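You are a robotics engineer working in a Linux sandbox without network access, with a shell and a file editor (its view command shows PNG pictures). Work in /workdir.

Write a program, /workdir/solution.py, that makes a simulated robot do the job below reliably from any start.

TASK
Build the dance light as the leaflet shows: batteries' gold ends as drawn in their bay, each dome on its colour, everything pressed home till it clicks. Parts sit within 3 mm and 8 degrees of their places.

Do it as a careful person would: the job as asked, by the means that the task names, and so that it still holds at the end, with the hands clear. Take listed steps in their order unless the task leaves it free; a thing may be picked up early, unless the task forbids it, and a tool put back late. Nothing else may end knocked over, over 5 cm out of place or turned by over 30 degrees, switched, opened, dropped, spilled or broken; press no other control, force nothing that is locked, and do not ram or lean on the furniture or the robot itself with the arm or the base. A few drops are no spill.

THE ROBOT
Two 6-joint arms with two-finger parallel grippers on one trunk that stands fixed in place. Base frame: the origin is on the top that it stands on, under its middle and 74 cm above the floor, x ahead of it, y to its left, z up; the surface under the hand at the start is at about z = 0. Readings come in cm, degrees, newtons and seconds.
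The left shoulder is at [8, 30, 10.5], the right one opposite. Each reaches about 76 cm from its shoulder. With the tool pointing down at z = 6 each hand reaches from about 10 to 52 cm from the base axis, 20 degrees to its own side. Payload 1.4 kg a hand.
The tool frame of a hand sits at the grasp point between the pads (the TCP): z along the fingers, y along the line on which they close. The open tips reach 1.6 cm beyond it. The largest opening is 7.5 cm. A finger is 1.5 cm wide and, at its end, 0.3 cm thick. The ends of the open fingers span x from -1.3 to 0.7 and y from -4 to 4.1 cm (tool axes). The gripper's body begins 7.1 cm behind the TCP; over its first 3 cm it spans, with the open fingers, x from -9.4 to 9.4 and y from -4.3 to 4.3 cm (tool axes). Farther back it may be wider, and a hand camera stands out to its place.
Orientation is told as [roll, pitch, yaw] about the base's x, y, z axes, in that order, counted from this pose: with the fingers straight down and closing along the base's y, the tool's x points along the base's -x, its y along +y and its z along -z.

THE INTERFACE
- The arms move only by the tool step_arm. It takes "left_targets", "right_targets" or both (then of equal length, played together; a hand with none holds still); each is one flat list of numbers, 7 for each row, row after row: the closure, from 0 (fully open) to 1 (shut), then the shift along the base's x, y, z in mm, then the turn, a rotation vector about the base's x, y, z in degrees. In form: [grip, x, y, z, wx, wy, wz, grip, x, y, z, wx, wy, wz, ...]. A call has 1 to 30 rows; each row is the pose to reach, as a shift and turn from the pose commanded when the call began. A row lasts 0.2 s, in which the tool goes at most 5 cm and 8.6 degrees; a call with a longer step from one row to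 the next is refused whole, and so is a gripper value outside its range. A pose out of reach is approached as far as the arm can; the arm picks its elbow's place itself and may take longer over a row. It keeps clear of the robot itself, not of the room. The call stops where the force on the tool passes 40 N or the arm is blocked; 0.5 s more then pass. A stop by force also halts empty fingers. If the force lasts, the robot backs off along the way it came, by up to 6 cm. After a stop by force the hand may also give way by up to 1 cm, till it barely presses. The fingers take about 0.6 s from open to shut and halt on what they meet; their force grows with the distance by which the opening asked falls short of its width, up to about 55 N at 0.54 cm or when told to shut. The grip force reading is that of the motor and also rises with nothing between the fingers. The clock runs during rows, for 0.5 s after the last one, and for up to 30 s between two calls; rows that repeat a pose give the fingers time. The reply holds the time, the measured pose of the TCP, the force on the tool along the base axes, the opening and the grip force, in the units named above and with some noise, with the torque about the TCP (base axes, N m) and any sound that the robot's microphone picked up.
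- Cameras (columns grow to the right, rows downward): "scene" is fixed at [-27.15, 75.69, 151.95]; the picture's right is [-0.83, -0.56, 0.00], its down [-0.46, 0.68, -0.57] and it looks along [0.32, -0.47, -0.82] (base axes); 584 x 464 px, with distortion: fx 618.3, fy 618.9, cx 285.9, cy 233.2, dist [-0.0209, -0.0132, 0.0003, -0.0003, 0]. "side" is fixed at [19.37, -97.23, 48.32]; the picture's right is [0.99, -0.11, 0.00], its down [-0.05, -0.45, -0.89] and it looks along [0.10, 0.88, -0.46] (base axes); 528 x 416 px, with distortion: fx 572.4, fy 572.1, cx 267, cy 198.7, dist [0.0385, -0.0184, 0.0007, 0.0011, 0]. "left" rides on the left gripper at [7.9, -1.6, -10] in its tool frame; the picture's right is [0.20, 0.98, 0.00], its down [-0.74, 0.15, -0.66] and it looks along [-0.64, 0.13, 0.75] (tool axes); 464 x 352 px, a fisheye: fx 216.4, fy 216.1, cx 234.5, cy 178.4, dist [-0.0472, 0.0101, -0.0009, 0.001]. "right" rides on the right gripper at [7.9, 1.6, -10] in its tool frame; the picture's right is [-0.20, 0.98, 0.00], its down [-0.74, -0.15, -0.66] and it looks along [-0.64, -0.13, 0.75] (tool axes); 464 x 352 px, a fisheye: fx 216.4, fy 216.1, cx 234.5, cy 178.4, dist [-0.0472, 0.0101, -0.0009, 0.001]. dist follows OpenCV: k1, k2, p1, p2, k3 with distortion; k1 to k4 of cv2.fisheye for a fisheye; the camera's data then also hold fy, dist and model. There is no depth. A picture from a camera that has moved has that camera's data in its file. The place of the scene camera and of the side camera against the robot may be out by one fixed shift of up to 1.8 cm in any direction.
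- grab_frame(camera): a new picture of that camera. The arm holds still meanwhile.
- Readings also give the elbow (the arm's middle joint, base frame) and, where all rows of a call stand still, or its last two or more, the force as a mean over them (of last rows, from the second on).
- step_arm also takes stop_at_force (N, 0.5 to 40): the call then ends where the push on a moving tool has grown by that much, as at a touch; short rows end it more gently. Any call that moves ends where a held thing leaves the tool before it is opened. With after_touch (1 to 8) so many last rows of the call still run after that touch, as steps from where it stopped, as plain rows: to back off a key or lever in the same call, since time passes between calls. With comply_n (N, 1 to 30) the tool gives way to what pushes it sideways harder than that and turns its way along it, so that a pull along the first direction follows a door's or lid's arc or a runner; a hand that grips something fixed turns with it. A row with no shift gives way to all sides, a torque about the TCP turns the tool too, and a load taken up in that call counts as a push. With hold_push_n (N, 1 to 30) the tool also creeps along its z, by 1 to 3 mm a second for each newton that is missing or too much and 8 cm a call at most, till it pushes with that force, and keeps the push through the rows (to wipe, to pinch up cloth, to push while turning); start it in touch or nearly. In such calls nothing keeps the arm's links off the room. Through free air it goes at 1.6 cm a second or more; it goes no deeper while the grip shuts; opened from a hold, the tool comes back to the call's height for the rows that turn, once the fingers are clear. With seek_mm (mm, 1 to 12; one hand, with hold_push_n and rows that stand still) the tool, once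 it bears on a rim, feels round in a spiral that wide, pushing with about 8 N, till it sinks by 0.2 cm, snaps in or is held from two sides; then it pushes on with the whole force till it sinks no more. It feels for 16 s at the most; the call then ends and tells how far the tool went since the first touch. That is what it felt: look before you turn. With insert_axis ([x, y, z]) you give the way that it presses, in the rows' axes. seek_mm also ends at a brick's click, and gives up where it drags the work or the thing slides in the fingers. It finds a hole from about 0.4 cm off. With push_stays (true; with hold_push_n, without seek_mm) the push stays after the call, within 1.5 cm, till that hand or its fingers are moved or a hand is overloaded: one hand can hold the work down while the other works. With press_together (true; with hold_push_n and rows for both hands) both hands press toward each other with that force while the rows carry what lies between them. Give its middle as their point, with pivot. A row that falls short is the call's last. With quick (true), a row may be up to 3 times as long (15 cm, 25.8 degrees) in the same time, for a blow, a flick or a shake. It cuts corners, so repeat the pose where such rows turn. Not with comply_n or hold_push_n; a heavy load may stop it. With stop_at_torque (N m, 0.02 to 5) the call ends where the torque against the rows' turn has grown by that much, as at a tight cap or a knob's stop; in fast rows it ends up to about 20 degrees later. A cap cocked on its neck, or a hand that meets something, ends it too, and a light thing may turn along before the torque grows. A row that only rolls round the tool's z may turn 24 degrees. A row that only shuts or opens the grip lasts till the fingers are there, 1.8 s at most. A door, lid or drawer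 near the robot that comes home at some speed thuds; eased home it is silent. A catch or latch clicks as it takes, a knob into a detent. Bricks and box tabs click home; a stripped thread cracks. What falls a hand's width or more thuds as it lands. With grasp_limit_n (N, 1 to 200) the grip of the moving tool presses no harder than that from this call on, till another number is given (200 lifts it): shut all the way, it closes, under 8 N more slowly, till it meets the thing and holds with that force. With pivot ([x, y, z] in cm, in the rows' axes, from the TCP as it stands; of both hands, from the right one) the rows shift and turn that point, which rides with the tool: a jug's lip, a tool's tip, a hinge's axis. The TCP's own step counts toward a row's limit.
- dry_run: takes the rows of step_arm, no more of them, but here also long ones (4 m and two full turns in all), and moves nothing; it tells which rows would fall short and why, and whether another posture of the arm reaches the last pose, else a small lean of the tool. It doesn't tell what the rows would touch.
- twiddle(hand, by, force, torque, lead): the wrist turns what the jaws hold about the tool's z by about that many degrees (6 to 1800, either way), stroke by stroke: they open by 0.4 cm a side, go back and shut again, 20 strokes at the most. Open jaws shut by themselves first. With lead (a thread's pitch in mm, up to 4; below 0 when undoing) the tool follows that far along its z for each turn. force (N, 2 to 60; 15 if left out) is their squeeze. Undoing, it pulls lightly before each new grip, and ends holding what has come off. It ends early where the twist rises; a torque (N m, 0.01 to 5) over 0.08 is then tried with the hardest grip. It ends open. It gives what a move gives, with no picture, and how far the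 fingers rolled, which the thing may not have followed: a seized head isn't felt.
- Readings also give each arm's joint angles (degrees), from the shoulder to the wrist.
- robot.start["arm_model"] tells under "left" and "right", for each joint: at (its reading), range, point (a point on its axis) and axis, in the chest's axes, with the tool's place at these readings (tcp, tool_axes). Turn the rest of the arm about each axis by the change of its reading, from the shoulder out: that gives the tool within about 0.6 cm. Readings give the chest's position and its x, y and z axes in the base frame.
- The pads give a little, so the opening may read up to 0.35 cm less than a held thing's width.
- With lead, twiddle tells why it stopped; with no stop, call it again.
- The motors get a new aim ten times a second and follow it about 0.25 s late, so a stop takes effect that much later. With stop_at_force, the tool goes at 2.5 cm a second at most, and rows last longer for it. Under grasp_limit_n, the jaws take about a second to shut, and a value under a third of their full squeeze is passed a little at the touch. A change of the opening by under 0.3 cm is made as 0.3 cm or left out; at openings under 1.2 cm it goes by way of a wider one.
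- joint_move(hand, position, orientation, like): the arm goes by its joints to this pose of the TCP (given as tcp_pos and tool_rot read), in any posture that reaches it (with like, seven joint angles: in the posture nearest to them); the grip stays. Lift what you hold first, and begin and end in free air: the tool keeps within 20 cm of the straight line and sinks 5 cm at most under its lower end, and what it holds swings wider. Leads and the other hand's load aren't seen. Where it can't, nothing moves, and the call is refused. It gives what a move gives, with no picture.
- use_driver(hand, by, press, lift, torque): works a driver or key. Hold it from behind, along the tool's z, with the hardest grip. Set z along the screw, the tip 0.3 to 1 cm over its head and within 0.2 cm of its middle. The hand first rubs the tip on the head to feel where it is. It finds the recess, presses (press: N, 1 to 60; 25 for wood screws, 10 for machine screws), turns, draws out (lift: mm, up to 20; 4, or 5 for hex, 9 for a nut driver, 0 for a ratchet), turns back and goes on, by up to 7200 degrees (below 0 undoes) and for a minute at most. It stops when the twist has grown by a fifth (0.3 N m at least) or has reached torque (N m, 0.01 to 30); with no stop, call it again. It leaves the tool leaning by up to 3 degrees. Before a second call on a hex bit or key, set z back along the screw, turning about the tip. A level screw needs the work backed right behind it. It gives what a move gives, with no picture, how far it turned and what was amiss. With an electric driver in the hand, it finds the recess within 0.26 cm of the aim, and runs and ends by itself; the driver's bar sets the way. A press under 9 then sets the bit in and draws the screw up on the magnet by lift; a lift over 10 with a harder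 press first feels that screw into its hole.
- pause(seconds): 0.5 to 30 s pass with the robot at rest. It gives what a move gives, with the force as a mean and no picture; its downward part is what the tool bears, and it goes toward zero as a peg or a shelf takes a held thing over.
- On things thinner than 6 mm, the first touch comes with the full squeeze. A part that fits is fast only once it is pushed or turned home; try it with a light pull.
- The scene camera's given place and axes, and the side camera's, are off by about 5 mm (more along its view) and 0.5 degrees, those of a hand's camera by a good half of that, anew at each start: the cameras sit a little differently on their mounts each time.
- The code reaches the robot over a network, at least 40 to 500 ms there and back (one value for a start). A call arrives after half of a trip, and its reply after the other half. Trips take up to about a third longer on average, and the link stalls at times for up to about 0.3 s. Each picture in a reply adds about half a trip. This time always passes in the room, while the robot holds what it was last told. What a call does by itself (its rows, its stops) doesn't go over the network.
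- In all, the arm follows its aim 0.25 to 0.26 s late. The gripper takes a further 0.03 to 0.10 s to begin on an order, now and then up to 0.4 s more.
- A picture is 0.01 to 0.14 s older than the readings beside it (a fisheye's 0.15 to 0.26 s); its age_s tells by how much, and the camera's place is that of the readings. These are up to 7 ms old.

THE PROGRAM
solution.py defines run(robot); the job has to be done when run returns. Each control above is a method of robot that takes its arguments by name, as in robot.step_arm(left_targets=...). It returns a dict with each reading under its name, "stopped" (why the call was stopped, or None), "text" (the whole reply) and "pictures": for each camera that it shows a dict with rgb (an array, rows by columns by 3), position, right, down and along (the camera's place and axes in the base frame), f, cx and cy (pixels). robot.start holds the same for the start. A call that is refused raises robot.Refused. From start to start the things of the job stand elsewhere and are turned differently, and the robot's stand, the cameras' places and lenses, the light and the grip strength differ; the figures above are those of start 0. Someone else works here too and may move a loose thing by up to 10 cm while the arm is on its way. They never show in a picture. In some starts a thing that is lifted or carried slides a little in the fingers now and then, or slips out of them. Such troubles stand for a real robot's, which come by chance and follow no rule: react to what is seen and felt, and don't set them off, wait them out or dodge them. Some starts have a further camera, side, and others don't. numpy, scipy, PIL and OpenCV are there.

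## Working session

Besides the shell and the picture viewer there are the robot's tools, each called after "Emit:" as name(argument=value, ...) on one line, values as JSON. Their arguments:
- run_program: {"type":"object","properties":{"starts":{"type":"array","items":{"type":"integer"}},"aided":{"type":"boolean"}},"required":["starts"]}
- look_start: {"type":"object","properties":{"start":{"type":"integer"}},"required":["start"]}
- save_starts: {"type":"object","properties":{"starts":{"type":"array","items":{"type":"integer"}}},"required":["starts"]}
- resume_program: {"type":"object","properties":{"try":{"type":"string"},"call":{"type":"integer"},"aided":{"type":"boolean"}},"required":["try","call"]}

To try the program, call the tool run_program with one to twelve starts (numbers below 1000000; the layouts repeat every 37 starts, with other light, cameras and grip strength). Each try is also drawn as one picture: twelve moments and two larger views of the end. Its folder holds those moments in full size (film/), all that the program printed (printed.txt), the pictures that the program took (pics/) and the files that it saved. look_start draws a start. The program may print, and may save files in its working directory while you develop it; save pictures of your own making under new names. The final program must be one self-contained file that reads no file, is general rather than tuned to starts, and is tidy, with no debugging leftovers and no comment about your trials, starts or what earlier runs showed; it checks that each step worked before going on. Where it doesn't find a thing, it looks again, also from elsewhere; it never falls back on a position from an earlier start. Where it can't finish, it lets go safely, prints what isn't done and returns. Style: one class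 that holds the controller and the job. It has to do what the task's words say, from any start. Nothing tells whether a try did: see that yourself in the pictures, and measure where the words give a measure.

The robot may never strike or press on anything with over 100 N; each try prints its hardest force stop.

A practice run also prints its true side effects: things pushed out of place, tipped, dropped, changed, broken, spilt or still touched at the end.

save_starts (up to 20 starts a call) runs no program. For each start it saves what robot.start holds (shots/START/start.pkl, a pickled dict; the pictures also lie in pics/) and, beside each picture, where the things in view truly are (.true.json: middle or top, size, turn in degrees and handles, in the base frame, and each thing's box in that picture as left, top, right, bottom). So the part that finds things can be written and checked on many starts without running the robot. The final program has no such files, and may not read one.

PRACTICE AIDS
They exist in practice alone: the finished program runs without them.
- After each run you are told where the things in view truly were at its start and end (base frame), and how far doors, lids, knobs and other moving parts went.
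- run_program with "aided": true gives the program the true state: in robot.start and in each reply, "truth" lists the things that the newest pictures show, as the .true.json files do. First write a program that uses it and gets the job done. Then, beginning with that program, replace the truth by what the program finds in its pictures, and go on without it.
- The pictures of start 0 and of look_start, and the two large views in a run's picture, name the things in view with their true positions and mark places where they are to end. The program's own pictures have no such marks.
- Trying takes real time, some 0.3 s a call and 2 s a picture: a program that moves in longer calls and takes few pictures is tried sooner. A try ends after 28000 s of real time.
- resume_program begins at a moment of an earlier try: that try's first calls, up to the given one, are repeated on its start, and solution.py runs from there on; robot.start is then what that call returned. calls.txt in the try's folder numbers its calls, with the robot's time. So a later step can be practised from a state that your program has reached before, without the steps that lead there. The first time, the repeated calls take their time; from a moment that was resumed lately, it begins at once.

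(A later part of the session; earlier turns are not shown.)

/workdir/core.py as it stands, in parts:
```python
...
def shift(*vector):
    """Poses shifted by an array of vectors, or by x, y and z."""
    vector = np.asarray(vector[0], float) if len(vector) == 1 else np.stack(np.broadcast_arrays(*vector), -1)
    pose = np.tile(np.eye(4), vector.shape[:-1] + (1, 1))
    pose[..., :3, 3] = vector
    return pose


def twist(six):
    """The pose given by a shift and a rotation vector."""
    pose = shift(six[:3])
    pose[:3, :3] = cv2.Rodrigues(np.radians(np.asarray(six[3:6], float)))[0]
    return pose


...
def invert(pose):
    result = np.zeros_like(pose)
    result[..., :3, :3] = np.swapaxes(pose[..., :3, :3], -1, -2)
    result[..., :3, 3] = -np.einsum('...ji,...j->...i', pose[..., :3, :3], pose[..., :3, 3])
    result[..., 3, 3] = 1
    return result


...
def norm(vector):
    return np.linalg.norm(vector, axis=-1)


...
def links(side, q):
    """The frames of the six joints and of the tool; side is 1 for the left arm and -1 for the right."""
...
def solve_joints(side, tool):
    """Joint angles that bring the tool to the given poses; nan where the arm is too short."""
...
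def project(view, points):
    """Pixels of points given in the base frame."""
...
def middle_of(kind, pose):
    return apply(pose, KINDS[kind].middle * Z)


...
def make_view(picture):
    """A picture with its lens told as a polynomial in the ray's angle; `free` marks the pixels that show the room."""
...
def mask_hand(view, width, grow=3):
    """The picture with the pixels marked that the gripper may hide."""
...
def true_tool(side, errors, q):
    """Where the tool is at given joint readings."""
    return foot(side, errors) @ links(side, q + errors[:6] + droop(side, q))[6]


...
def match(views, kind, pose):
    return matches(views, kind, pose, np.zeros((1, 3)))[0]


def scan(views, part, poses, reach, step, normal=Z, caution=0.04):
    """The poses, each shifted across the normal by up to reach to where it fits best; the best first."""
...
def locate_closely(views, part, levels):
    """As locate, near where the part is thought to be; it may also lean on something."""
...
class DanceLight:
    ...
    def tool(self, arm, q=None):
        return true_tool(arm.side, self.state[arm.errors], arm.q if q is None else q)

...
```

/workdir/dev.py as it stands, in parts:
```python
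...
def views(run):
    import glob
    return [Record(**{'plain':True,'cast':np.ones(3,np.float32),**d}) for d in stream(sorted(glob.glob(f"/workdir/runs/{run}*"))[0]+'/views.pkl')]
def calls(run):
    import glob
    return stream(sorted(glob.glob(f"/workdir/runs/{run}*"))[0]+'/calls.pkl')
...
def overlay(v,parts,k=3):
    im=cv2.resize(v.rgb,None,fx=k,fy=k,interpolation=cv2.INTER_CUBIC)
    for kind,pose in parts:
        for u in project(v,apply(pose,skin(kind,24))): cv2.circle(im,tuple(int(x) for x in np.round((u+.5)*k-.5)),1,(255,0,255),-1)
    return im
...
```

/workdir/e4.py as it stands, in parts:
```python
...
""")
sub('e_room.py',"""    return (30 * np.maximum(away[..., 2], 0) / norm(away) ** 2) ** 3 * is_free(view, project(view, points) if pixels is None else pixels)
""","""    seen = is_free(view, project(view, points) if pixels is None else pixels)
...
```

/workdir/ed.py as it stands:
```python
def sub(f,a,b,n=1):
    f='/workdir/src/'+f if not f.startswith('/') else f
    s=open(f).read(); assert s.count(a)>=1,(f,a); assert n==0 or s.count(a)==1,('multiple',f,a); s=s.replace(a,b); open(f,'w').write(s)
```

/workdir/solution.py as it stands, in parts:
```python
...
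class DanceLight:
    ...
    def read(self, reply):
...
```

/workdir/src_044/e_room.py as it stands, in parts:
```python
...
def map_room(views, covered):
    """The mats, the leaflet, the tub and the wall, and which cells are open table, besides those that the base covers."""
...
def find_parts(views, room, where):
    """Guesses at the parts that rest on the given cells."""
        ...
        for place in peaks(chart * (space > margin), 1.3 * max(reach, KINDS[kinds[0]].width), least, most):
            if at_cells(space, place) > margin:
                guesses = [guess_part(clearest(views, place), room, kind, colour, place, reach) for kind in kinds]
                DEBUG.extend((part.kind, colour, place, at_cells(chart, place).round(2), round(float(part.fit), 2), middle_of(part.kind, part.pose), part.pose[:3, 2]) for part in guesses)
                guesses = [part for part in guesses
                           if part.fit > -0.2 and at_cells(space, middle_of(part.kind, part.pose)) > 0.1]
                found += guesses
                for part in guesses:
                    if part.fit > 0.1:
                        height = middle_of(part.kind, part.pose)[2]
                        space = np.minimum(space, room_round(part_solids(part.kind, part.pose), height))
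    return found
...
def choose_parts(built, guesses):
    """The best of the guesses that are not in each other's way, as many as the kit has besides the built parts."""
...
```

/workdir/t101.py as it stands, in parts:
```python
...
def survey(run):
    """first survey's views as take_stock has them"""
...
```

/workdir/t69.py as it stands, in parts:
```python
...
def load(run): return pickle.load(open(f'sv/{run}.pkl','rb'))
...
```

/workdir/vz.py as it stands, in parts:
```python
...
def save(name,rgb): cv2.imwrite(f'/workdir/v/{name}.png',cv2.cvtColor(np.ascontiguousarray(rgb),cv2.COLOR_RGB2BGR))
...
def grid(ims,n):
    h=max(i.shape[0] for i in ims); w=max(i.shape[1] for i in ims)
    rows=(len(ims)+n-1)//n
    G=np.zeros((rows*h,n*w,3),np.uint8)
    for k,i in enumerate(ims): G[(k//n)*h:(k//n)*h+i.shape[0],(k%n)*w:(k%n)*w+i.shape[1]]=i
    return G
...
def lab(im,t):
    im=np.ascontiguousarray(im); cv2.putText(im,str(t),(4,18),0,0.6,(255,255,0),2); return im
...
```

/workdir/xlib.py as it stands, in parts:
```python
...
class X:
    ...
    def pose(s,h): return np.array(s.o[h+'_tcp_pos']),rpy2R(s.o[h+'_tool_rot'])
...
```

```bash
cd /workdir; export OMP_NUM_THREADS=1; python3 - <<'E'
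from ed import sub
sub('e_room.py',"                    if part.fit > 0.1:\n","                    if part.fit > 0.1 and part.kind != 'knob':  # from straight above, the spindle looks like the knob\n")
E
python3 build.py
cat > t103.py <<'E'
from t101 import *
cv2.setNumThreads(1)
for run in sys.argv[1:]:
    V,kit,cov=survey(run); room=map_room(V,cov); g=find_parts(V,room,~cov); L=choose_parts([],g)
    print(run,len(L),[(p.kind,round(float(p.fit),2),p.pose[:2,3].round()) for p in L if p.kind in('knob','spindle')],flush=True)
E
cat > t104.py <<'E'
from t101 import *
from PIL import Image
cv2.setNumThreads(1)
ref=[v for v in views('045_start101') if v.arm=='right'][-1]; err=ref.state[17:34]
run='044_start101'
L=[l.split() for l in open(f'/workdir/runs/{run}/calls.txt')]; g=[int(l[0]) for l in L if l[3]=='grab_frame']
P=sorted(glob.glob(f'/workdir/runs/{run}/pics/*.png'),key=lambda p:int(p.split('/')[-1].split('_')[0])); P=dict(zip(g,P[len(P)-len(g):]))
def view(n):
    pic=json.load(open(P[n][:-3]+'json')); pic['rgb']=np.array(Image.open(P[n]).convert('RGB')); v=make_view(pic)
    q=solve_joints(-1,v.pose@invert(ref.seat)@invert(links(-1,np.zeros(6))[6])@links(-1,np.zeros(6))[6])
    v.tool=true_tool(-1,err,q); v.pose=v.tool@ref.seat@twist(err[11:]); v=mask_hand(v,3.0); v.cast=ref.cast; v.call=n; return v
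ims=[]
for ns in ((1425,1429,1433),(1570,1574,1578,1582),(1731,1735,1739),(1953,1956,1961)):
    V=[view(n) for n in ns]; part=Record(kind='spindle',colour=None,pose=shift(33.1,-19,2))
    p,f,l=locate_closely(V,part,np.array([.8])); print(ns,round(f,2),p[:3,3],p[:3,2],[round(float(match([v],'spindle',scan([v],part,[p],.6,.06)[0])),2) for v in V],flush=True)
    for v in V[:3]:
        im=overlay(v,[('spindle',p)],3); u=project(v,middle_of('spindle',p))*3; x,y=[int(np.clip(c-200,0,s-400)) for c,s in zip(u,im.shape[1::-1])]
        ims.append(vz.lab(cv2.resize(im[y:y+400,x:x+400],(300,300)),str(v.call)))
vz.save('a',vz.grid(ims,6))
E
(timeout 75 python3 t103.py 045_start101 042_start75 042_start89 041_start87 &  timeout 40 python3 t104.py; timeout 40 python3 t103.py 042_start76 042_start91; wait)
```

```text
(1425, 1429, 1433) 0.43 [ 29.96 -20.07   1.72] [ 1.   -0.02 -0.06] [0.34, 0.51, 0.1]
(1570, 1574, 1578, 1582) 0.28 [ 34.76 -19.88   1.62] [-1.    0.03 -0.07] [0.32, 0.28, 0.26, 0.38]
(1731, 1735, 1739) 0.23 [ 36.08 -19.85   1.61] [-1.   -0.   -0.06] [0.28, 0.27, 0.29]
(1953, 1956, 1961) 0.34 [ 30.67 -19.8    1.37] [ 0.99 -0.   -0.1 ] [0.49, 0.1, 0.19]
045_start101 18 [('spindle', 0.51, array([ 33., -19.])), ('knob', 0.34, array([ 32., -23.]))]
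042_start76 18 [('knob', 0.43, array([ 42., -31.])), ('spindle', 0.06, array([ 39., -23.]))]
042_start75 18 [('knob', 0.38, array([ 42., -36.])), ('spindle', 0.04, array([ 38., -24.]))]
```

View /workdir/v/a.png

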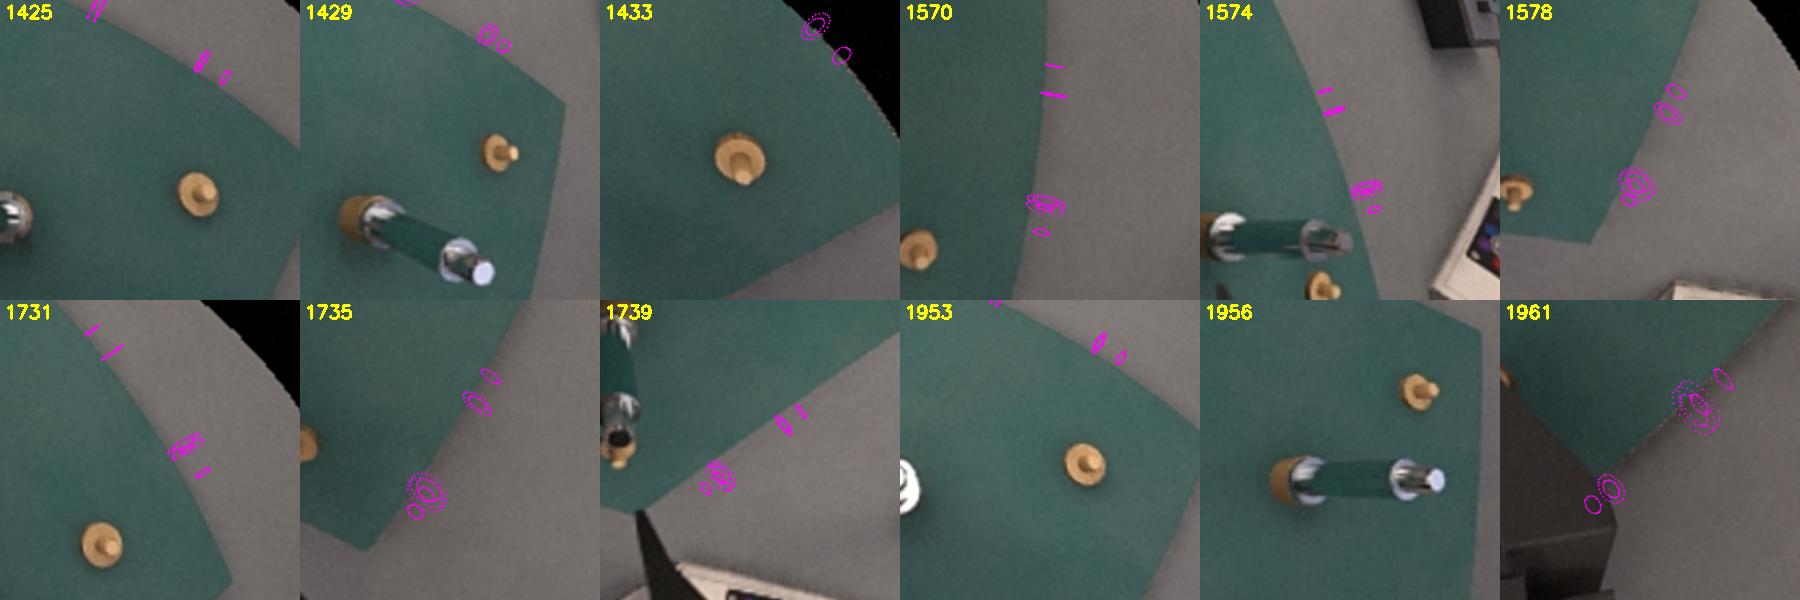

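```bash
cd /workdir && ls && cmp solution.py final_044.py && diff -r src src_044; wc -l solution.py; ls runs | tail -5
```

```text
__pycache__
ballviews.pkl
build.py
cal1.pkl
cal1.py
cal2.py
cal3.py
cal4.py
cal5.py
core.py
dev.py
e1.py
e2.py
e3.py
e4.py
e5.py
ed.py
eps_bulb.pkl
exp.py
fallback_031.py
fallback_036.py
fallback_037.py
fallback_041.py
final.py
final_044.py
free.pkl
geo1.py
geo2.py
geo3.py
kin.py
kin2.py
lg.py
mk.py
mon.log
mon.sh
nowaybu.pkl
nowaydo.pkl
o1.txt
o2.txt
p1.py
parts0.pkl
pics
runs
self.pkl
selffit.pkl
shots
sol_dev.py
solution.py
src
src_031
src_036
src_037
src_041
src_042
src_044
start0
sv
t1.py
t10.py
t100.py
t101.py
t102.py
t103.py
t104.py
t11.py
t12.py
t13.py
t14.py
t15.py
t16.py
t17.py
t18.py
t19.py
t2.py
t20.py
t21.py
t22.py
t23.py
t24.py
t25.py
t26.py
t27.py
t28.py
t29.py
t3.py
t30.py
t31.py
t32.py
t33.py
t34.py
t35.py
t36.py
t37.py
t38.py
t39.py
t4.py
t40.py
t41.py
t42.py
t43.py
t44.py
t45.py
t46.py
t47.py
t5.py
t50.py
t51.py
t52.py
t53.py
t54.py
t55.py
t56.py
t57.py
t58.py
t6.py
t60.py
t61.py
t62.py
t63.py
t64.py
t65.py
t66.py
t67.py
t68.py
t69.py
t7.py
t70.py
t71.py
t72.py
t73.py
t74.py
t75.py
t76.py
t77.py
t78.py
t79.py
t8.py
t80.py
t81.py
t82.py
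t83.py
t84.py
t85.py
t86.py
t87.py
t88.py
t89.py
t9.py
t90.py
t91.py
t92.py
t93.py
t94.py
t95.py
t96.py
t97.py
t98.py
t99.py
v
vis0.py
vz.py
x1.txt
xlib.py
diff -r src/e_room.py src_044/e_room.py
190c190
<                     if part.fit > 0.1 and part.kind != 'knob':  # from straight above, the spindle looks like the knob
---
>                     if part.fit > 0.1:
2284 solution.py
044_start96
044_start97
044_start98
044_start99
045_start101
```

```bash
cd /workdir && sed -n 165,205p src/e_room.py && python3 final.py && diff solution.py final_044.py; cp solution.py final_046.py; python3 -c "import ast;ast.parse(open('solution.py').read());print('ok')"
```

```text
    level = ground(room.floors, CELLS)
    *colours, gold, pale, wood, mat, table, edges = overhead(
        views, level + 1.2, *HUES, 'gold', 'pale', 'wood', 'mat', 'table', 'glitter', backdrop=room.open)[1:]
    flat = overhead(views, level + 0.3, 'edge', backdrop=room.open)[1]
    glitter = mean_over(overhead(views, level + 4.2, 'glitter')[1], (5, 5)) * (room_round(room.tall, 3.75) > 3)
    odd = mean_over(0.5 * edges + 0.5 * np.where(level > 0, 1 - mat, 1 - table) - wood, (1.5, 1.5))
    odd *= (mean_over(room.open, (6, 6)) > 0.99) * (1 - 3 * np.abs(mean_over(level, (3, 3)) - level))
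    # What to look for: kinds, colour, a map of where they may be, its least peak, how many peaks, and how far off.
    searches = [(['dome'], colour, mean_over(chart, (2, 2)), 0.35, 3, 1.0) for colour, chart in zip(HUES, colours)]
    searches += [(['battery'], None, mean_over(gold, (1.5, 1.5)), 0.25, 6, 2.2),
                 (['ball'], None, glitter, 0.3, 3, 3.0),
                 (['cover'], None, cover_chart(flat), 0.25, 6, 1.2),
                 (['bulb', 'knob'], None, mean_over(pale, (1, 1)), 0.25, 16, 0.8),
                 (['spindle'], None, odd, 0.5, 14, 1.2)]
    found, space = [], 9.0 * (where & room.open & (norm(np.abs(CELLS) - SHOULDER[:2]) < REACH))
    for kinds, colour, chart, least, most, reach in searches:
        margin = 0.3 if 'bulb' in kinds else 0.9
        for place in peaks(chart * (space > margin), 1.3 * max(reach, KINDS[kinds[0]].width), least, most):
            if at_cells(space, place) > margin:
                guesses = [guess_part(clearest(views, place), room, kind, colour, place, reach) for kind in kinds]
                DEBUG.extend((part.kind, colour, place, at_cells(chart, place).round(2), round(float(part.fit), 2), middle_of(part.kind, part.pose), part.pose[:3, 2]) for part in guesses)
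                guesses = [part for part in guesses
                           if part.fit > -0.2 and at_cells(space, middle_of(part.kind, part.pose)) > 0.1]
                found += guesses
                for part in guesses:
                    if part.fit > 0.1 and part.kind != 'knob':  # from straight above, the spindle looks like the knob
                        height = middle_of(part.kind, part.pose)[2]
                        space = np.minimum(space, room_round(part_solids(part.kind, part.pose), height))
    return found
DEBUG = []


def intrudes(part, solids):
    """Whether a part's middle is inside the solids, or all but."""
    return clearance(middle_of(part.kind, part.pose)[None, None], np.zeros(1), solids)[0] < 0.3


def choose_parts(built, guesses):
    """The best of the guesses that are not in each other's way, as many as the kit has besides the built parts."""
    def overlap(part, other):
        return intrudes(part, part_solids(other.kind, other.pose))
unused in lead {'self'}
unused in resight {'self'}
unused in is_held {'self'}
unused in holding_at {'self'}
attrs never read set()
record keys never read set()
2285 lines; longest 128 ; over 130: []
[]
1210c1210
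<                     if part.fit > 0.1 and part.kind != 'knob':  # from straight above, the spindle looks like the knob
---
>                     if part.fit > 0.1:
ok
```

Emit:
run_program(starts=[109,110,111,112,113,114,115,116])

```text
start 109: the program ran to its end; ended at 3280 s after 1758 calls; force stops 0; side effects: none; picture: runs/046_start109/film.png
truly, at the start (base frame, cm): dance light base middle [31.9, 13.4, 2.6], turned 17.0 degrees; battery middle [25.5, 38.2, 2.1], turned -90.0 degrees; battery middle [25.5, 32.6, 2.1], turned -90.0 degrees; battery cover middle [28.0, 46.0, 1.7], turned -90.0 degrees; led bulb middle [40.9, 43.0, 1.5], turned -51.0 degrees; led bulb middle [39.6, 48.6, 1.5], turned -9.0 degrees; led bulb middle [45.3, 51.9, 0.7], turned -76.0 degrees; led bulb middle [43.3, 39.5, 1.5], turned -125.0 degrees; led bulb middle [47.3, 42.0, 1.5], turned -20.0 degrees; led bulb middle [47.0, 37.0, 1.5], turned -145.0 degrees; red dome middle [31.4, -11.2, 2.2], turned 166.0 degrees; orange dome middle [21.5, -5.2, 2.2], turned -134.0 degrees; yellow dome middle [36.3, -22.3, 2.2], turned 179.0 degrees; green dome middle [21.5, -19.3, 2.2], turned -148.0 degrees; blue dome middle [35.7, -2.6, 1.9], turned 55.0 degrees; purple dome middle [27.6, -21.0, 2.2], turned -130.0 degrees
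truly, at the end (base frame, cm): dance light base middle [31.9, 13.4, 2.6], turned 17.0 degrees; battery middle [24.9, 8.6, 2.1], turned 17.0 degrees; battery middle [23.4, 13.4, 2.1], turned 17.0 degrees; battery cover middle [24.2, 11.0, 4.5], turned -163.0 degrees; led bulb middle [39.5, 15.7, 5.3], turned 106.0 degrees; led bulb middle [33.4, 9.1, 5.3], turned 144.0 degrees; led bulb middle [35.7, 19.3, 5.3], turned 136.0 degrees; led bulb middle [38.4, 10.7, 5.3], turned -66.0 degrees; led bulb middle [29.6, 12.7, 5.3], turned 138.0 degrees; red dome middle [39.5, 15.7, 5.8], turned 86.0 degrees; orange dome middle [35.7, 19.3, 5.8], turned -94.0 degrees; yellow dome middle [30.8, 17.8, 5.8], turned -21.0 degrees; green dome middle [29.6, 12.7, 5.8], turned -141.0 degrees; blue dome middle [33.4, 9.1, 5.8], turned -78.0 degrees; purple dome middle [38.4, 10.7, 5.8], turned 19.0 degrees; speed wheel middle [43.4, 11.1, 4.9], turned -158.0 degrees
Setback: the knob could not be brought into a good grasp
Setback: the fingers missed the ball
Setback: the ball is not where it was seen
Setback: the right arm was stopped: stopped in row 2 (right hand): the held thing left the tool; the commanded pose is now the measured one
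Setback: the ball is not where it was seen
The dance light is built.

start 110: the program ran to its end; ended at 3022 s after 1436 calls; force stops 0; side effects: none; picture: runs/046_start110/film.png
truly, at the start (base frame, cm): dance light base middle [21.9, 4.3, 2.6], turned 29.0 degrees; battery middle [25.5, 28.2, 2.1], turned -90.0 degrees; battery middle [25.5, 22.6, 2.1], turned -90.0 degrees; battery cover middle [28.0, 36.0, 1.7], turned -90.0 degrees; led bulb middle [46.6, 22.2, 1.5], turned 79.0 degrees; led bulb middle [33.2, 29.1, 1.5], turned 17.0 degrees; led bulb middle [34.0, 24.2, 1.5], turned 168.0 degrees; led bulb middle [45.6, 33.6, 1.5], turned -94.0 degrees; led bulb middle [42.4, 22.3, 1.5], turned 92.0 degrees; led bulb middle [40.2, 42.4, 0.7], turned 112.0 degrees; red dome middle [54.9, -32.9, 1.4], turned 53.0 degrees; orange dome middle [15.4, -17.2, 1.4], turned -172.0 degrees; yellow dome middle [41.9, -41.0, 1.4], turned -51.0 degrees; green dome middle [29.1, -19.1, 2.2], turned -140.0 degrees; blue dome middle [43.0, -27.8, 2.2], turned 70.0 degrees; purple dome middle [21.5, -23.1, 2.2], turned 83.0 degrees
truly, at the end (base frame, cm): dance light base middle [21.9, 4.4, 2.6], turned 29.0 degrees; battery middle [13.6, 2.7, 2.1], turned 28.0 degrees; battery middle [16.0, -1.7, 2.1], turned 27.0 degrees; battery cover middle [14.8, 0.5, 4.5], turned -151.0 degrees; led bulb middle [28.8, 3.0, 5.3], turned 76.0 degrees; led bulb middle [20.0, 8.4, 5.3], turned 73.0 degrees; led bulb middle [29.0, 8.2, 5.3], turned -19.0 degrees; led bulb middle [19.8, 3.2, 5.3], turned -85.0 degrees; led bulb middle [24.5, 10.9, 5.3], turned 36.0 degrees; red dome middle [29.0, 8.2, 5.8], turned -177.0 degrees; orange dome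 middle [24.5, 10.9, 5.8], turned 22.0 degrees; yellow dome middle [20.0, 8.4, 5.8], turned -136.0 degrees; green dome middle [19.8, 3.2, 5.8], turned 116.0 degrees; blue dome middle [24.3, 0.5, 5.8], turned -45.0 degrees; purple dome middle [28.8, 3.0, 5.8], turned -43.0 degrees; speed wheel middle [33.7, 4.4, 4.9], turned 6.0 degrees
Setback: the fingers missed the bulb
Setback: the fingers missed the bulb
Setback: the bulb is not where it was seen
Setback: the fingers missed the dome
The dance light is built.

start 111: the program ran to its end; ended at 2099 s after 1236 calls; force stops 0; side effects: none; picture: runs/046_start111/film.png
truly, at the start (base frame, cm): dance light base middle [34.9, -7.5, 2.6], turned -81.0 degrees; battery middle [25.5, 18.2, 2.1], turned -90.0 degrees; battery middle [25.5, 12.6, 2.1], turned -90.0 degrees; battery cover middle [28.0, 26.0, 1.7], turned -90.0 degrees; led bulb middle [43.5, 31.8, 0.7], turned 43.0 degrees; led bulb middle [33.0, 6.8, 0.7], turned 37.0 degrees; led bulb middle [43.1, 24.3, 1.5], turned -114.0 degrees; led bulb middle [46.8, 12.7, 1.5], turned 122.0 degrees; led bulb middle [51.3, 30.4, 0.7], turned 56.0 degrees; led bulb middle [32.0, 14.0, 1.5], turned 119.0 degrees; red dome middle [45.2, -50.8, 1.4], turned -161.0 degrees; orange dome middle [15.4, -27.4, 1.4], turned -179.0 degrees; yellow dome middle [29.5, -41.7, 2.2], turned 66.0 degrees; green dome middle [17.0, -32.8, 1.4], turned 65.0 degrees; blue dome middle [30.5, -27.8, 2.5], turned -90.0 degrees; purple dome middle [24.0, -24.6, 2.2], turned -129.0 degrees
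truly, at the end (base frame, cm): dance light base middle [34.9, -7.5, 2.6], turned -81.0 degrees; battery middle [31.2, 0.2, 2.2], turned -82.0 degrees; battery middle [36.2, 0.9, 2.1], turned -82.0 degrees; battery cover middle [33.7, 0.5, 4.5], turned -82.0 degrees; led bulb middle [40.2, -12.2, 5.3], turned 97.0 degrees; led bulb middle [36.1, -15.4, 5.3], turned -61.0 degrees; led bulb middle [39.4, -7.0, 5.3], turned 48.0 degrees; led bulb middle [31.2, -13.5, 5.3], turned 34.0 degrees; led bulb middle [30.5, -8.4, 5.3], turned 72.0 degrees; red dome middle [36.1, -15.4, 5.8], turned 98.0 degrees; orange dome middle [40.2, -12.2, 5.8], turned 132.0 degrees; yellow dome middle [39.4, -7.0, 5.8], turned 75.0 degrees; green dome middle [34.5, -5.1, 5.8], turned -148.0 degrees; blue dome middle [30.5, -8.4, 5.8], turned 42.0 degrees; purple dome middle [31.2, -13.5, 5.8], turned -83.0 degrees; speed wheel middle [30.9, -18.5, 4.9], turned 149.0 degrees
The dance light is built.

start 112: the program ran to its end; ended at 2574 s after 1478 calls; force stops 0; side effects: none; picture: runs/046_start112/film.png
truly, at the start (base frame, cm): dance light base middle [27.4, 4.1, 2.6], turned 89.0 degrees; battery middle [25.5, 28.2, 2.1], turned -90.0 degrees; battery middle [25.5, 22.6, 2.1], turned -90.0 degrees; battery cover middle [28.0, 36.0, 1.7], turned -90.0 degrees; led bulb middle [31.4, 29.8, 1.5], turned 154.0 degrees; led bulb middle [52.4, 29.2, 0.7], turned -110.0 degrees; led bulb middle [48.2, 20.1, 1.5], turned 28.0 degrees; led bulb middle [39.2, 21.6, 1.5], turned -104.0 degrees; led bulb middle [33.0, 20.1, 1.5], turned 128.0 degrees; led bulb middle [37.9, 39.7, 1.5], turned 146.0 degrees; red dome middle [47.2, -32.8, 2.2], turned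 50.0 degrees; orange dome middle [29.6, -16.3, 2.2], turned 180.0 degrees; yellow dome middle [36.7, -16.6, 2.2], turned -32.0 degrees; green dome middle [17.3, -31.0, 1.4], turned -72.0 degrees; blue dome middle [33.4, -32.0, 2.2], turned -160.0 degrees; purple dome middle [15.9, -16.0, 1.4], turned 123.0 degrees
truly, at the end (base frame, cm): dance light base middle [27.4, 4.2, 2.6], turned 89.0 degrees; battery middle [29.8, -4.0, 2.1], turned 89.0 degrees; battery middle [24.7, -3.9, 2.1], turned 89.0 degrees; battery cover middle [27.3, -3.9, 4.5], turned -91.0 degrees; led bulb middle [27.6, 12.2, 5.3], turned 86.0 degrees; led bulb middle [31.9, 4.3, 5.3], turned -29.0 degrees; led bulb middle [27.4, 1.8, 5.3], turned 132.0 degrees; led bulb middle [22.9, 4.4, 5.3], turned 53.0 degrees; led bulb middle [23.0, 9.6, 5.3], turned 34.0 degrees; led bulb middle [32.0, 9.5, 5.3], turned 110.0 degrees; red dome middle [27.6, 12.2, 5.8], turned 73.0 degrees; orange dome middle [23.0, 9.6, 5.8], turned -179.0 degrees; yellow dome middle [22.9, 4.4, 5.8], turned -131.0 degrees; green dome middle [27.4, 1.8, 5.8], turned 58.0 degrees; blue dome middle [31.9, 4.3, 5.8], turned -57.0 degrees; purple dome middle [32.0, 9.5, 5.8], turned 58.0 degrees
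Setback: the right arm was stopped: stopped in row 2 (right hand): the held thing left the tool; the commanded pose is now the measured one
The dance light is built.

start 113: the program ran to its end; ended at 2141 s after 1263 calls; force stops 0; side effects: none; picture: runs/046_start113/film.png
truly, at the start (base frame, cm): dance light base middle [33.5, 3.7, 2.6], turned 11.0 degrees; battery middle [25.5, 28.2, 2.1], turned -90.0 degrees; battery middle [22.8, 23.0, 2.1], turned -177.0 degrees; battery cover middle [28.0, 36.0, 1.7], turned -90.0 degrees; led bulb middle [36.1, 41.9, 0.7], turned 74.0 degrees; led bulb middle [30.2, 27.4, 1.5], turned -141.0 degrees; led bulb middle [35.8, 19.6, 1.5], turned -134.0 degrees; led bulb middle [34.5, 28.9, 1.5], turned -144.0 degrees; led bulb middle [32.8, 21.1, 1.5], turned -81.0 degrees; led bulb middle [49.1, 26.0, 1.5], turned -95.0 degrees; red dome middle [30.5, -24.0, 2.5], turned -90.0 degrees; orange dome middle [17.5, -26.5, 1.4], turned -27.0 degrees; yellow dome middle [34.2, -28.5, 2.2], turned 38.0 degrees; green dome middle [15.7, -19.7, 1.4], turned 163.0 degrees; blue dome middle [34.0, -14.3, 2.2], turned 26.0 degrees; purple dome middle [16.8, -31.9, 1.4], turned -18.0 degrees
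truly, at the end (base frame, cm): dance light base middle [33.5, 3.7, 2.6], turned 11.0 degrees; battery middle [26.0, -0.3, 2.1], turned 11.0 degrees; battery middle [25.1, 4.7, 2.1], turned 10.0 degrees; battery cover middle [25.6, 2.2, 4.5], turned -169.0 degrees; led bulb middle [39.7, 0.4, 5.3], turned 27.0 degrees; led bulb middle [34.6, -0.6, 5.3], turned -68.0 degrees; led bulb middle [37.9, 9.2, 5.3], turned 143.0 degrees; led bulb middle [41.3, 5.3, 5.3], turned -87.0 degrees; led bulb middle [32.8, 8.2, 5.3], turned 73.0 degrees; led bulb middle [31.1, 3.3, 5.3], turned 72.0 degrees; red dome middle [41.3, 5.3, 5.8], turned 124.0 degrees; orange dome middle [37.9, 9.2, 5.8], turned 56.0 degrees; yellow dome middle [32.8, 8.2, 5.8], turned 101.0 degrees; green dome middle [31.1, 3.3, 5.8], turned 46.0 degrees; blue dome middle [34.6, -0.6, 5.8], turned -47.0 degrees; purple dome middle [39.7, 0.4, 5.8], turned -58.0 degrees
Setback: the fingers missed the bulb
Setback: the fingers missed the bulb
Setback: the fingers missed the bulb
The dance light is built.

start 114: the program ran to its end; ended at 2419 s after 1280 calls; force stops 0; side effects: none; picture: runs/046_start114/film.png
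truly, at the start (base frame, cm): dance light base middle [34.6, 15.4, 2.6], turned -170.0 degrees; battery middle [25.5, 38.2, 2.1], turned -90.0 degrees; battery middle [25.5, 32.6, 2.1], turned -90.0 degrees; battery cover middle [28.0, 46.0, 1.7], turned -90.0 degrees; led bulb middle [37.9, 44.1, 1.5], turned 177.0 degrees; led bulb middle [31.1, 30.1, 1.5], turned -99.0 degrees; led bulb middle [41.2, 37.0, 1.5], turned -38.0 degrees; led bulb middle [43.9, 30.2, 1.5], turned -98.0 degrees; led bulb middle [42.2, 43.3, 1.5], turned 98.0 degrees; led bulb middle [34.0, 33.3, 1.5], turned 107.0 degrees; red dome middle [36.0, -17.9, 2.2], turned -58.0 degrees; orange dome middle [30.2, -15.6, 2.2], turned -88.0 degrees; yellow dome middle [32.2, -23.9, 2.2], turned 2.0 degrees; green dome middle [21.6, -19.5, 2.2], turned 35.0 degrees; blue dome middle [46.5, -20.4, 2.2], turned -11.0 degrees; purple dome middle [16.6, -13.5, 1.4], turned -173.0 degrees
truly, at the end (base frame, cm): dance light base middle [34.6, 15.3, 2.6], turned -170.0 degrees; battery middle [43.0, 14.2, 2.1], turned -170.0 degrees; battery middle [42.2, 19.2, 2.1], turned -170.0 degrees; battery cover middle [42.6, 16.7, 4.5], turned -170.0 degrees; led bulb middle [26.7, 14.0, 5.3], turned 107.0 degrees; led bulb middle [37.0, 15.7, 5.3], turned 11.0 degrees; led bulb middle [35.2, 10.9, 5.3], turned 20.0 degrees; led bulb middle [30.1, 10.0, 5.3], turned -136.0 degrees; led bulb middle [28.5, 18.8, 5.3], turned -37.0 degrees; red dome middle [26.7, 14.0, 5.8], turned -118.0 degrees; orange dome middle [30.1, 10.0, 5.8], turned -119.0 degrees; yellow dome middle [35.2, 10.9, 5.8], turned -107.0 degrees; green dome middle [37.0, 15.7, 5.8], turned 87.0 degrees; blue dome middle [33.6,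 19.7, 5.8], turned 87.0 degrees; purple dome middle [28.5, 18.8, 5.8], turned 53.0 degrees; speed wheel middle [23.5, 19.1, 4.9], turned 150.0 degrees
Setback: the right arm fell short
The dance light is built.

start 115: the program ran to its end; ended at 2316 s after 1314 calls; force stops 0; side effects: none; picture: runs/046_start115/film.png
truly, at the start (base frame, cm): dance light base middle [22.8, -8.0, 2.6], turned 50.0 degrees; battery middle [22.2, 17.5, 2.1], turned 108.0 degrees; battery middle [25.5, 12.6, 2.1], turned -90.0 degrees; battery cover middle [27.3, 29.4, 1.7], turned -113.0 degrees; led bulb middle [50.9, 13.4, 0.7], turned 21.0 degrees; led bulb middle [31.0, 21.2, 1.5], turned 142.0 degrees; led bulb middle [43.0, 14.3, 1.5], turned 151.0 degrees; led bulb middle [49.2, 23.0, 1.5], turned 176.0 degrees; led bulb middle [47.0, 32.3, 0.7], turned 24.0 degrees; led bulb middle [36.6, 6.0, 0.7], turned 76.0 degrees; red dome middle [33.0, -32.0, 2.2], turned -35.0 degrees; orange dome middle [14.8, -39.7, 1.4], turned -62.0 degrees; yellow dome middle [35.6, -40.0, 2.2], turned 17.0 degrees; green dome middle [25.4, -33.9, 2.2], turned -126.0 degrees; blue dome middle [29.0, -47.6, 1.4], turned -131.0 degrees; purple dome middle [15.6, -32.8, 1.4], turned 168.0 degrees
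truly, at the end (base frame, cm): dance light base middle [22.8, -8.0, 2.6], turned 50.0 degrees; battery middle [19.5, -15.8, 2.1], turned 50.0 degrees; battery middle [15.6, -12.5, 2.1], turned 50.0 degrees; battery cover middle [17.6, -14.2, 4.5], turned -130.0 degrees; led bulb middle [26.4, -10.8, 5.3], turned 86.0 degrees; led bulb middle [29.7, -6.8, 5.3], turned -87.0 degrees; led bulb middle [22.9, -1.0, 5.3], turned -32.0 degrees; led bulb middle [28.0, -1.9, 5.3], turned 60.0 degrees; led bulb middle [19.5, -4.9, 5.3], turned -135.0 degrees; red dome middle [28.0, -1.9, 5.8], turned 34.0 degrees; orange dome middle [22.9, -1.0, 5.8], turned 45.0 degrees; yellow dome middle [19.5, -4.9, 5.8], turned 39.0 degrees; green dome middle [21.3, -9.8, 5.8], turned -50.0 degrees; blue dome middle [26.4, -10.8, 5.8], turned -122.0 degrees; purple dome middle [29.7, -6.8, 5.8], turned -75.0 degrees; speed wheel middle [33.8, -3.8, 4.9], turned 58.0 degrees
Setback: the fingers missed the bulb
Setback: there is no way to take the bulb
The dance light is built.

start 116: the program ran to its end; ended at 3205 s after 1595 calls; force stops 0; side effects: none; picture: runs/046_start116/film.png
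truly, at the start (base frame, cm): dance light base middle [24.3, -5.2, 2.6], turned 149.0 degrees; battery middle [26.2, 33.6, 1.3], turned 105.0 degrees; battery middle [25.5, 12.6, 2.1], turned -90.0 degrees; battery cover middle [28.0, 26.0, 1.7], turned -90.0 degrees; led bulb middle [30.9, 16.5, 1.5], turned -106.0 degrees; led bulb middle [36.5, 14.4, 1.5], turned -156.0 degrees; led bulb middle [43.5, 9.7, 1.5], turned 136.0 degrees; led bulb middle [39.5, 13.8, 2.2], turned 163.0 degrees; led bulb middle [47.1, 31.6, 0.7], turned 91.0 degrees; led bulb middle [40.9, 18.2, 1.5], turned -124.0 degrees; red dome middle [53.3, -40.3, 1.4], turned 56.0 degrees; orange dome middle [15.0, -38.5, 1.4], turned -145.0 degrees; yellow dome middle [31.0, -42.7, 2.2], turned 101.0 degrees; green dome middle [23.6, -35.7, 2.2], turned -29.0 degrees; blue dome middle [37.3, -46.1, 1.6], turned -74.0 degrees; purple dome middle [17.9, -28.6, 1.4], turned 97.0 degrees
truly, at the end (base frame, cm): dance light base middle [24.3, -5.2, 2.6], turned 149.0 degrees; battery cover middle [31.2, -9.4, 4.5], turned -31.0 degrees; led bulb middle [17.4, -1.1, 5.3], turned -138.0 degrees; led bulb middle [21.8, -9.0, 5.3], turned -179.0 degrees; led bulb middle [26.4, -6.4, 5.3], turned 25.0 degrees; led bulb middle [22.0, 1.4, 5.3], turned -124.0 degrees; led bulb middle [17.3, -6.3, 5.3], turned -165.0 degrees; led bulb middle [26.4, -1.2, 5.3], turned 82.0 degrees; red dome middle [17.4, -1.1, 5.8], turned -76.0 degrees; orange dome middle [17.3, -6.3, 5.8], turned 59.0 degrees; yellow dome middle [21.8, -9.0, 5.8], turned -59.0 degrees; green dome middle [26.4, -6.4, 5.8], turned 111.0 degrees; blue dome middle [26.4, -1.2, 5.8], turned -15.0 degrees; purple dome middle [22.0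, 1.4, 5.8], turned 21.0 degrees; speed wheel middle [18.3, 4.9, 4.9], turned -74.0 degrees; ball spindle middle [21.9, -3.8, 7.9], turned -115.0 degrees
Setback: the bulb is not where it was seen
Setback: out of reach
Setback: the bulb did not click home
Setback: there is no way to take the dome
Setback: there is no way to take the dome
Setback: there is no way to take the dome
Setback: there is no way to take the dome
The dance light is built.
```

```bash
cd /workdir && cat t99.py && python3 t99.py 046 109 110 111 112 && cp v/a.png v/end_a.png && python3 t99.py 046 113 114 115 116 && cp v/a.png v/end_b.png; cmp solution.py final_046.py && echo same
```

```text
import glob,cv2,numpy as np,vz,sys
from PIL import Image
S=sys.argv[2:]
ims=[]
for s in S:
    P=sorted((p for p in glob.glob(f'/workdir/runs/{sys.argv[1]}_start{s}/pics/*.png')),key=lambda p:int(p.split('/')[-1].split('_')[0]))
    for p in P[-2:]: ims.append(vz.lab(np.array(Image.open(p).convert('RGB'))[:290,40:420].copy(),s+' '+p.split('/')[-1]))
vz.save('a',vz.grid(ims,4))
same
```

View /workdir/v/end_a.png

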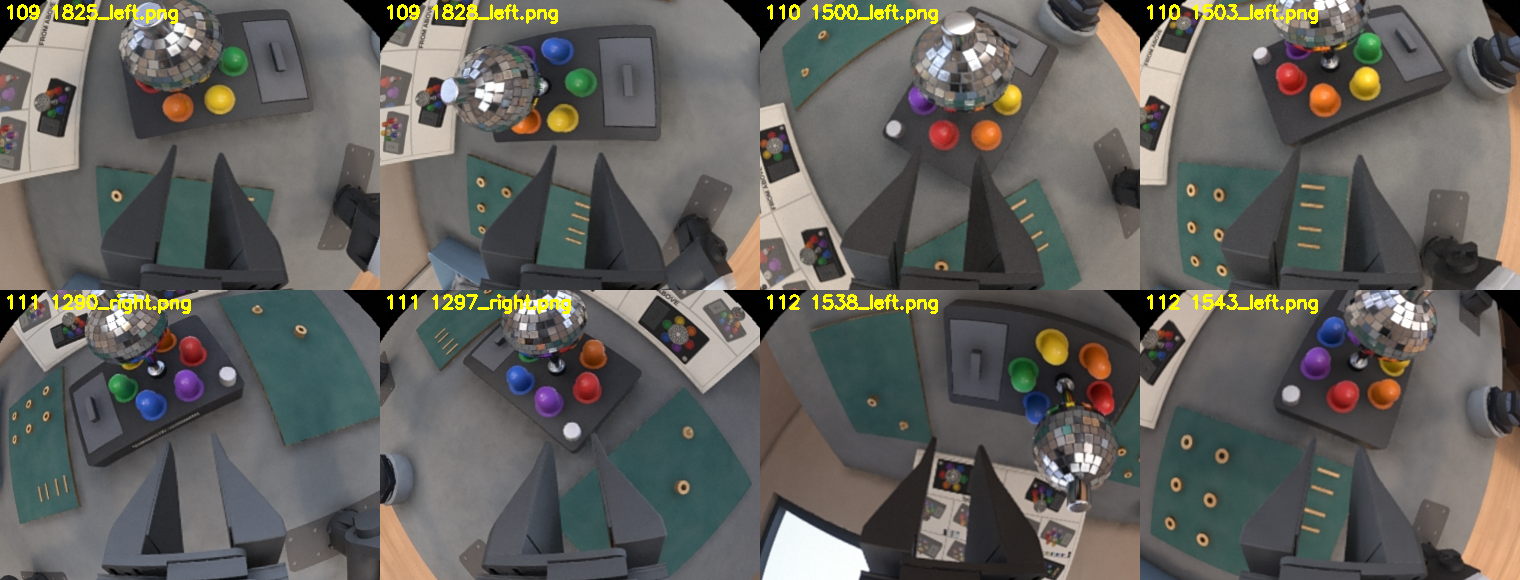

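View /workdir/v/end_b.png

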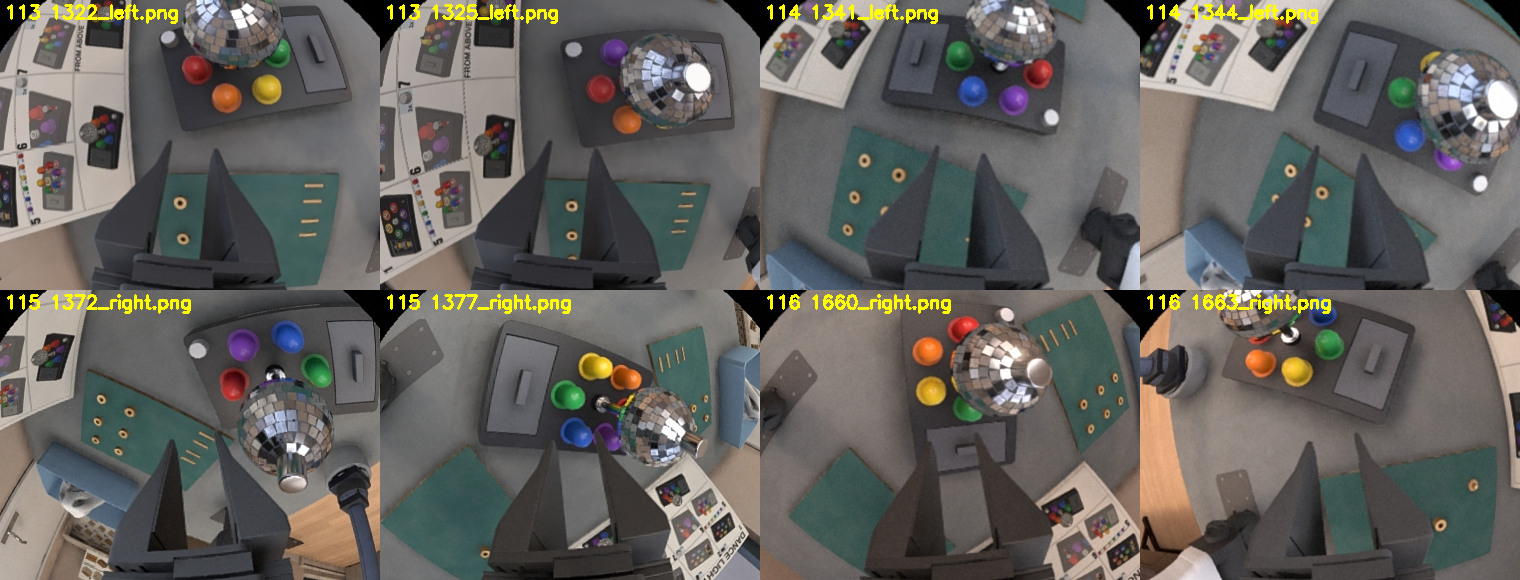

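```bash
cd /workdir && cat > t105.py <<'EOF'
import numpy as np
D={109:((31.9,13.4,17),[(39.5,15.7),(35.7,19.3),(30.8,17.8),(29.6,12.7),(33.4,9.1),(38.4,10.7)],(24.2,11.0)),
110:((21.9,4.4,29),[(29.0,8.2),(24.5,10.9),(20.0,8.4),(19.8,3.2),(24.3,.5),(28.8,3.0)],(14.8,.5)),
111:((34.9,-7.5,-81),[(36.1,-15.4),(40.2,-12.2),(39.4,-7.0),(34.5,-5.1),(30.5,-8.4),(31.2,-13.5)],(33.7,.5)),
112:((27.4,4.2,89),[(27.6,12.2),(23.0,9.6),(22.9,4.4),(27.4,1.8),(31.9,4.3),(32.0,9.5)],(27.3,-3.9)),
113:((33.5,3.7,11),[(41.3,5.3),(37.9,9.2),(32.8,8.2),(31.1,3.3),(34.6,-.6),(39.7,.4)],(25.6,2.2)),
114:((34.6,15.3,-170),[(26.7,14.0),(30.1,10.0),(35.2,10.9),(37.0,15.7),(33.6,19.7),(28.5,18.8)],(42.6,16.7)),
115:((22.8,-8.0,50),[(28.0,-1.9),(22.9,-1.0),(19.5,-4.9),(21.3,-9.8),(26.4,-10.8),(29.7,-6.8)],(17.6,-14.2)),
116:((24.3,-5.2,149),[(17.4,-1.1),(17.3,-6.3),(21.8,-9.0),(26.4,-6.4),(26.4,-1.2),(22.0,1.4)],(31.2,-9.4))}
want=np.array([(2.8+5.2*np.cos(a),5.2*np.sin(a)) for a in np.radians(60*np.arange(6))]+[(-8.1,0)])
for s,(b,d,c) in D.items():
    a=np.radians(b[2]);R=np.array([[np.cos(a),-np.sin(a)],[np.sin(a),np.cos(a)]])
    print(s,(10*np.linalg.norm((np.array(d+[c])-b[:2])@R-want,axis=1)).round(1),'mm')
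EOF
python3 t105.py; for s in 109 112; do echo == $s; grep -n -i "left the tool\|thud" runs/046_start$s/calls.txt | cut -c1-260; done; head -3 runs/046_start109/calls.txt | cut -c1-250; cat t100.py; grep -il thud runs/046_*/calls.txt
```

```text
109 [0.6 0.5 0.4 0.1 0.5 0.3 0.6] mm
110 [1.3 0.8 1.1 0.4 0.7 0.8 0.3] mm
111 [0.5 0.7 0.2 0.4 0.2 1.  0.7] mm
112 [0.6 0.8 0.8 0.4 0.2 0.2 0.4] mm
113 [0.9 0.6 0.6 0.7 0.9 1.  0.7] mm
114 [0.9 0.8 0.7 0.4 0.2 0.  0.2] mm
115 [0.6 0.8 0.6 0.6 0.6 0.5 0.1] mm
116 [0.5 0.6 0.4 0.6 0.6 0.4 0.5] mm
== 109
== 112
1 2.5 s step_arm
2 4.9 s step_arm
3 7.8 s step_arm
import glob,cv2,numpy as np,vz,sys,json
from PIL import Image
run,a,b=sys.argv[1],int(sys.argv[2]),int(sys.argv[3])
L=[l.split() for l in open(f'/workdir/runs/{run}/calls.txt')]
g=[(int(l[0]),float(l[1])) for l in L if l[3]=='grab_frame']
P=sorted((p for p in glob.glob(f'/workdir/runs/{run}/pics/*.png')),key=lambda p:int(p.split('/')[-1].split('_')[0]))
P=P[len(P)-len(g):]
ims=[]
for p,(n,t) in zip(P,g):
    if a<=n<=b: ims.append(vz.lab(cv2.resize(np.array(Image.open(p).convert('RGB')),(278,211),interpolation=cv2.INTER_AREA),f"{n} {t:.0f}s {p.split('_')[-1][0]}"))
while len(ims)%6: ims.append(np.zeros_like(ims[0]))
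vz.save('a',vz.grid(ims,6))
```

```bash
cd /workdir && python3 t100.py 046_start109 1480 1758 && cp v/a.png v/s109.png; python3 -c "
from PIL import Image
print(Image.open('/workdir/v/s109.png').size)"; tail -5 runs/046_start109/calls.txt; cat runs/046_start112/printed.txt; ls runs/046_start112 runs/046_start112/film
```

```text
(1668, 1899)
1754 3275.2 s joint_move
1755 3276.8 s step_arm
1756 3277.8 s joint_move
1757 3278.7 s step_arm
1758 3279.7 s joint_move
Setback: the right arm was stopped: stopped in row 2 (right hand): the held thing left the tool; the commanded pose is now the measured one
The dance light is built.
runs/046_start112:
calls.txt
film
film.png
pics
printed.txt
solution.py

runs/046_start112/film:
00_0s.png
01_51s.png
02_130s.png
03_240s.png
04_376s.png
05_586s.png
06_889s.png
07_1098s.png
08_1354s.png
09_1667s.png
10_2279s.png
11_2574s.png
```

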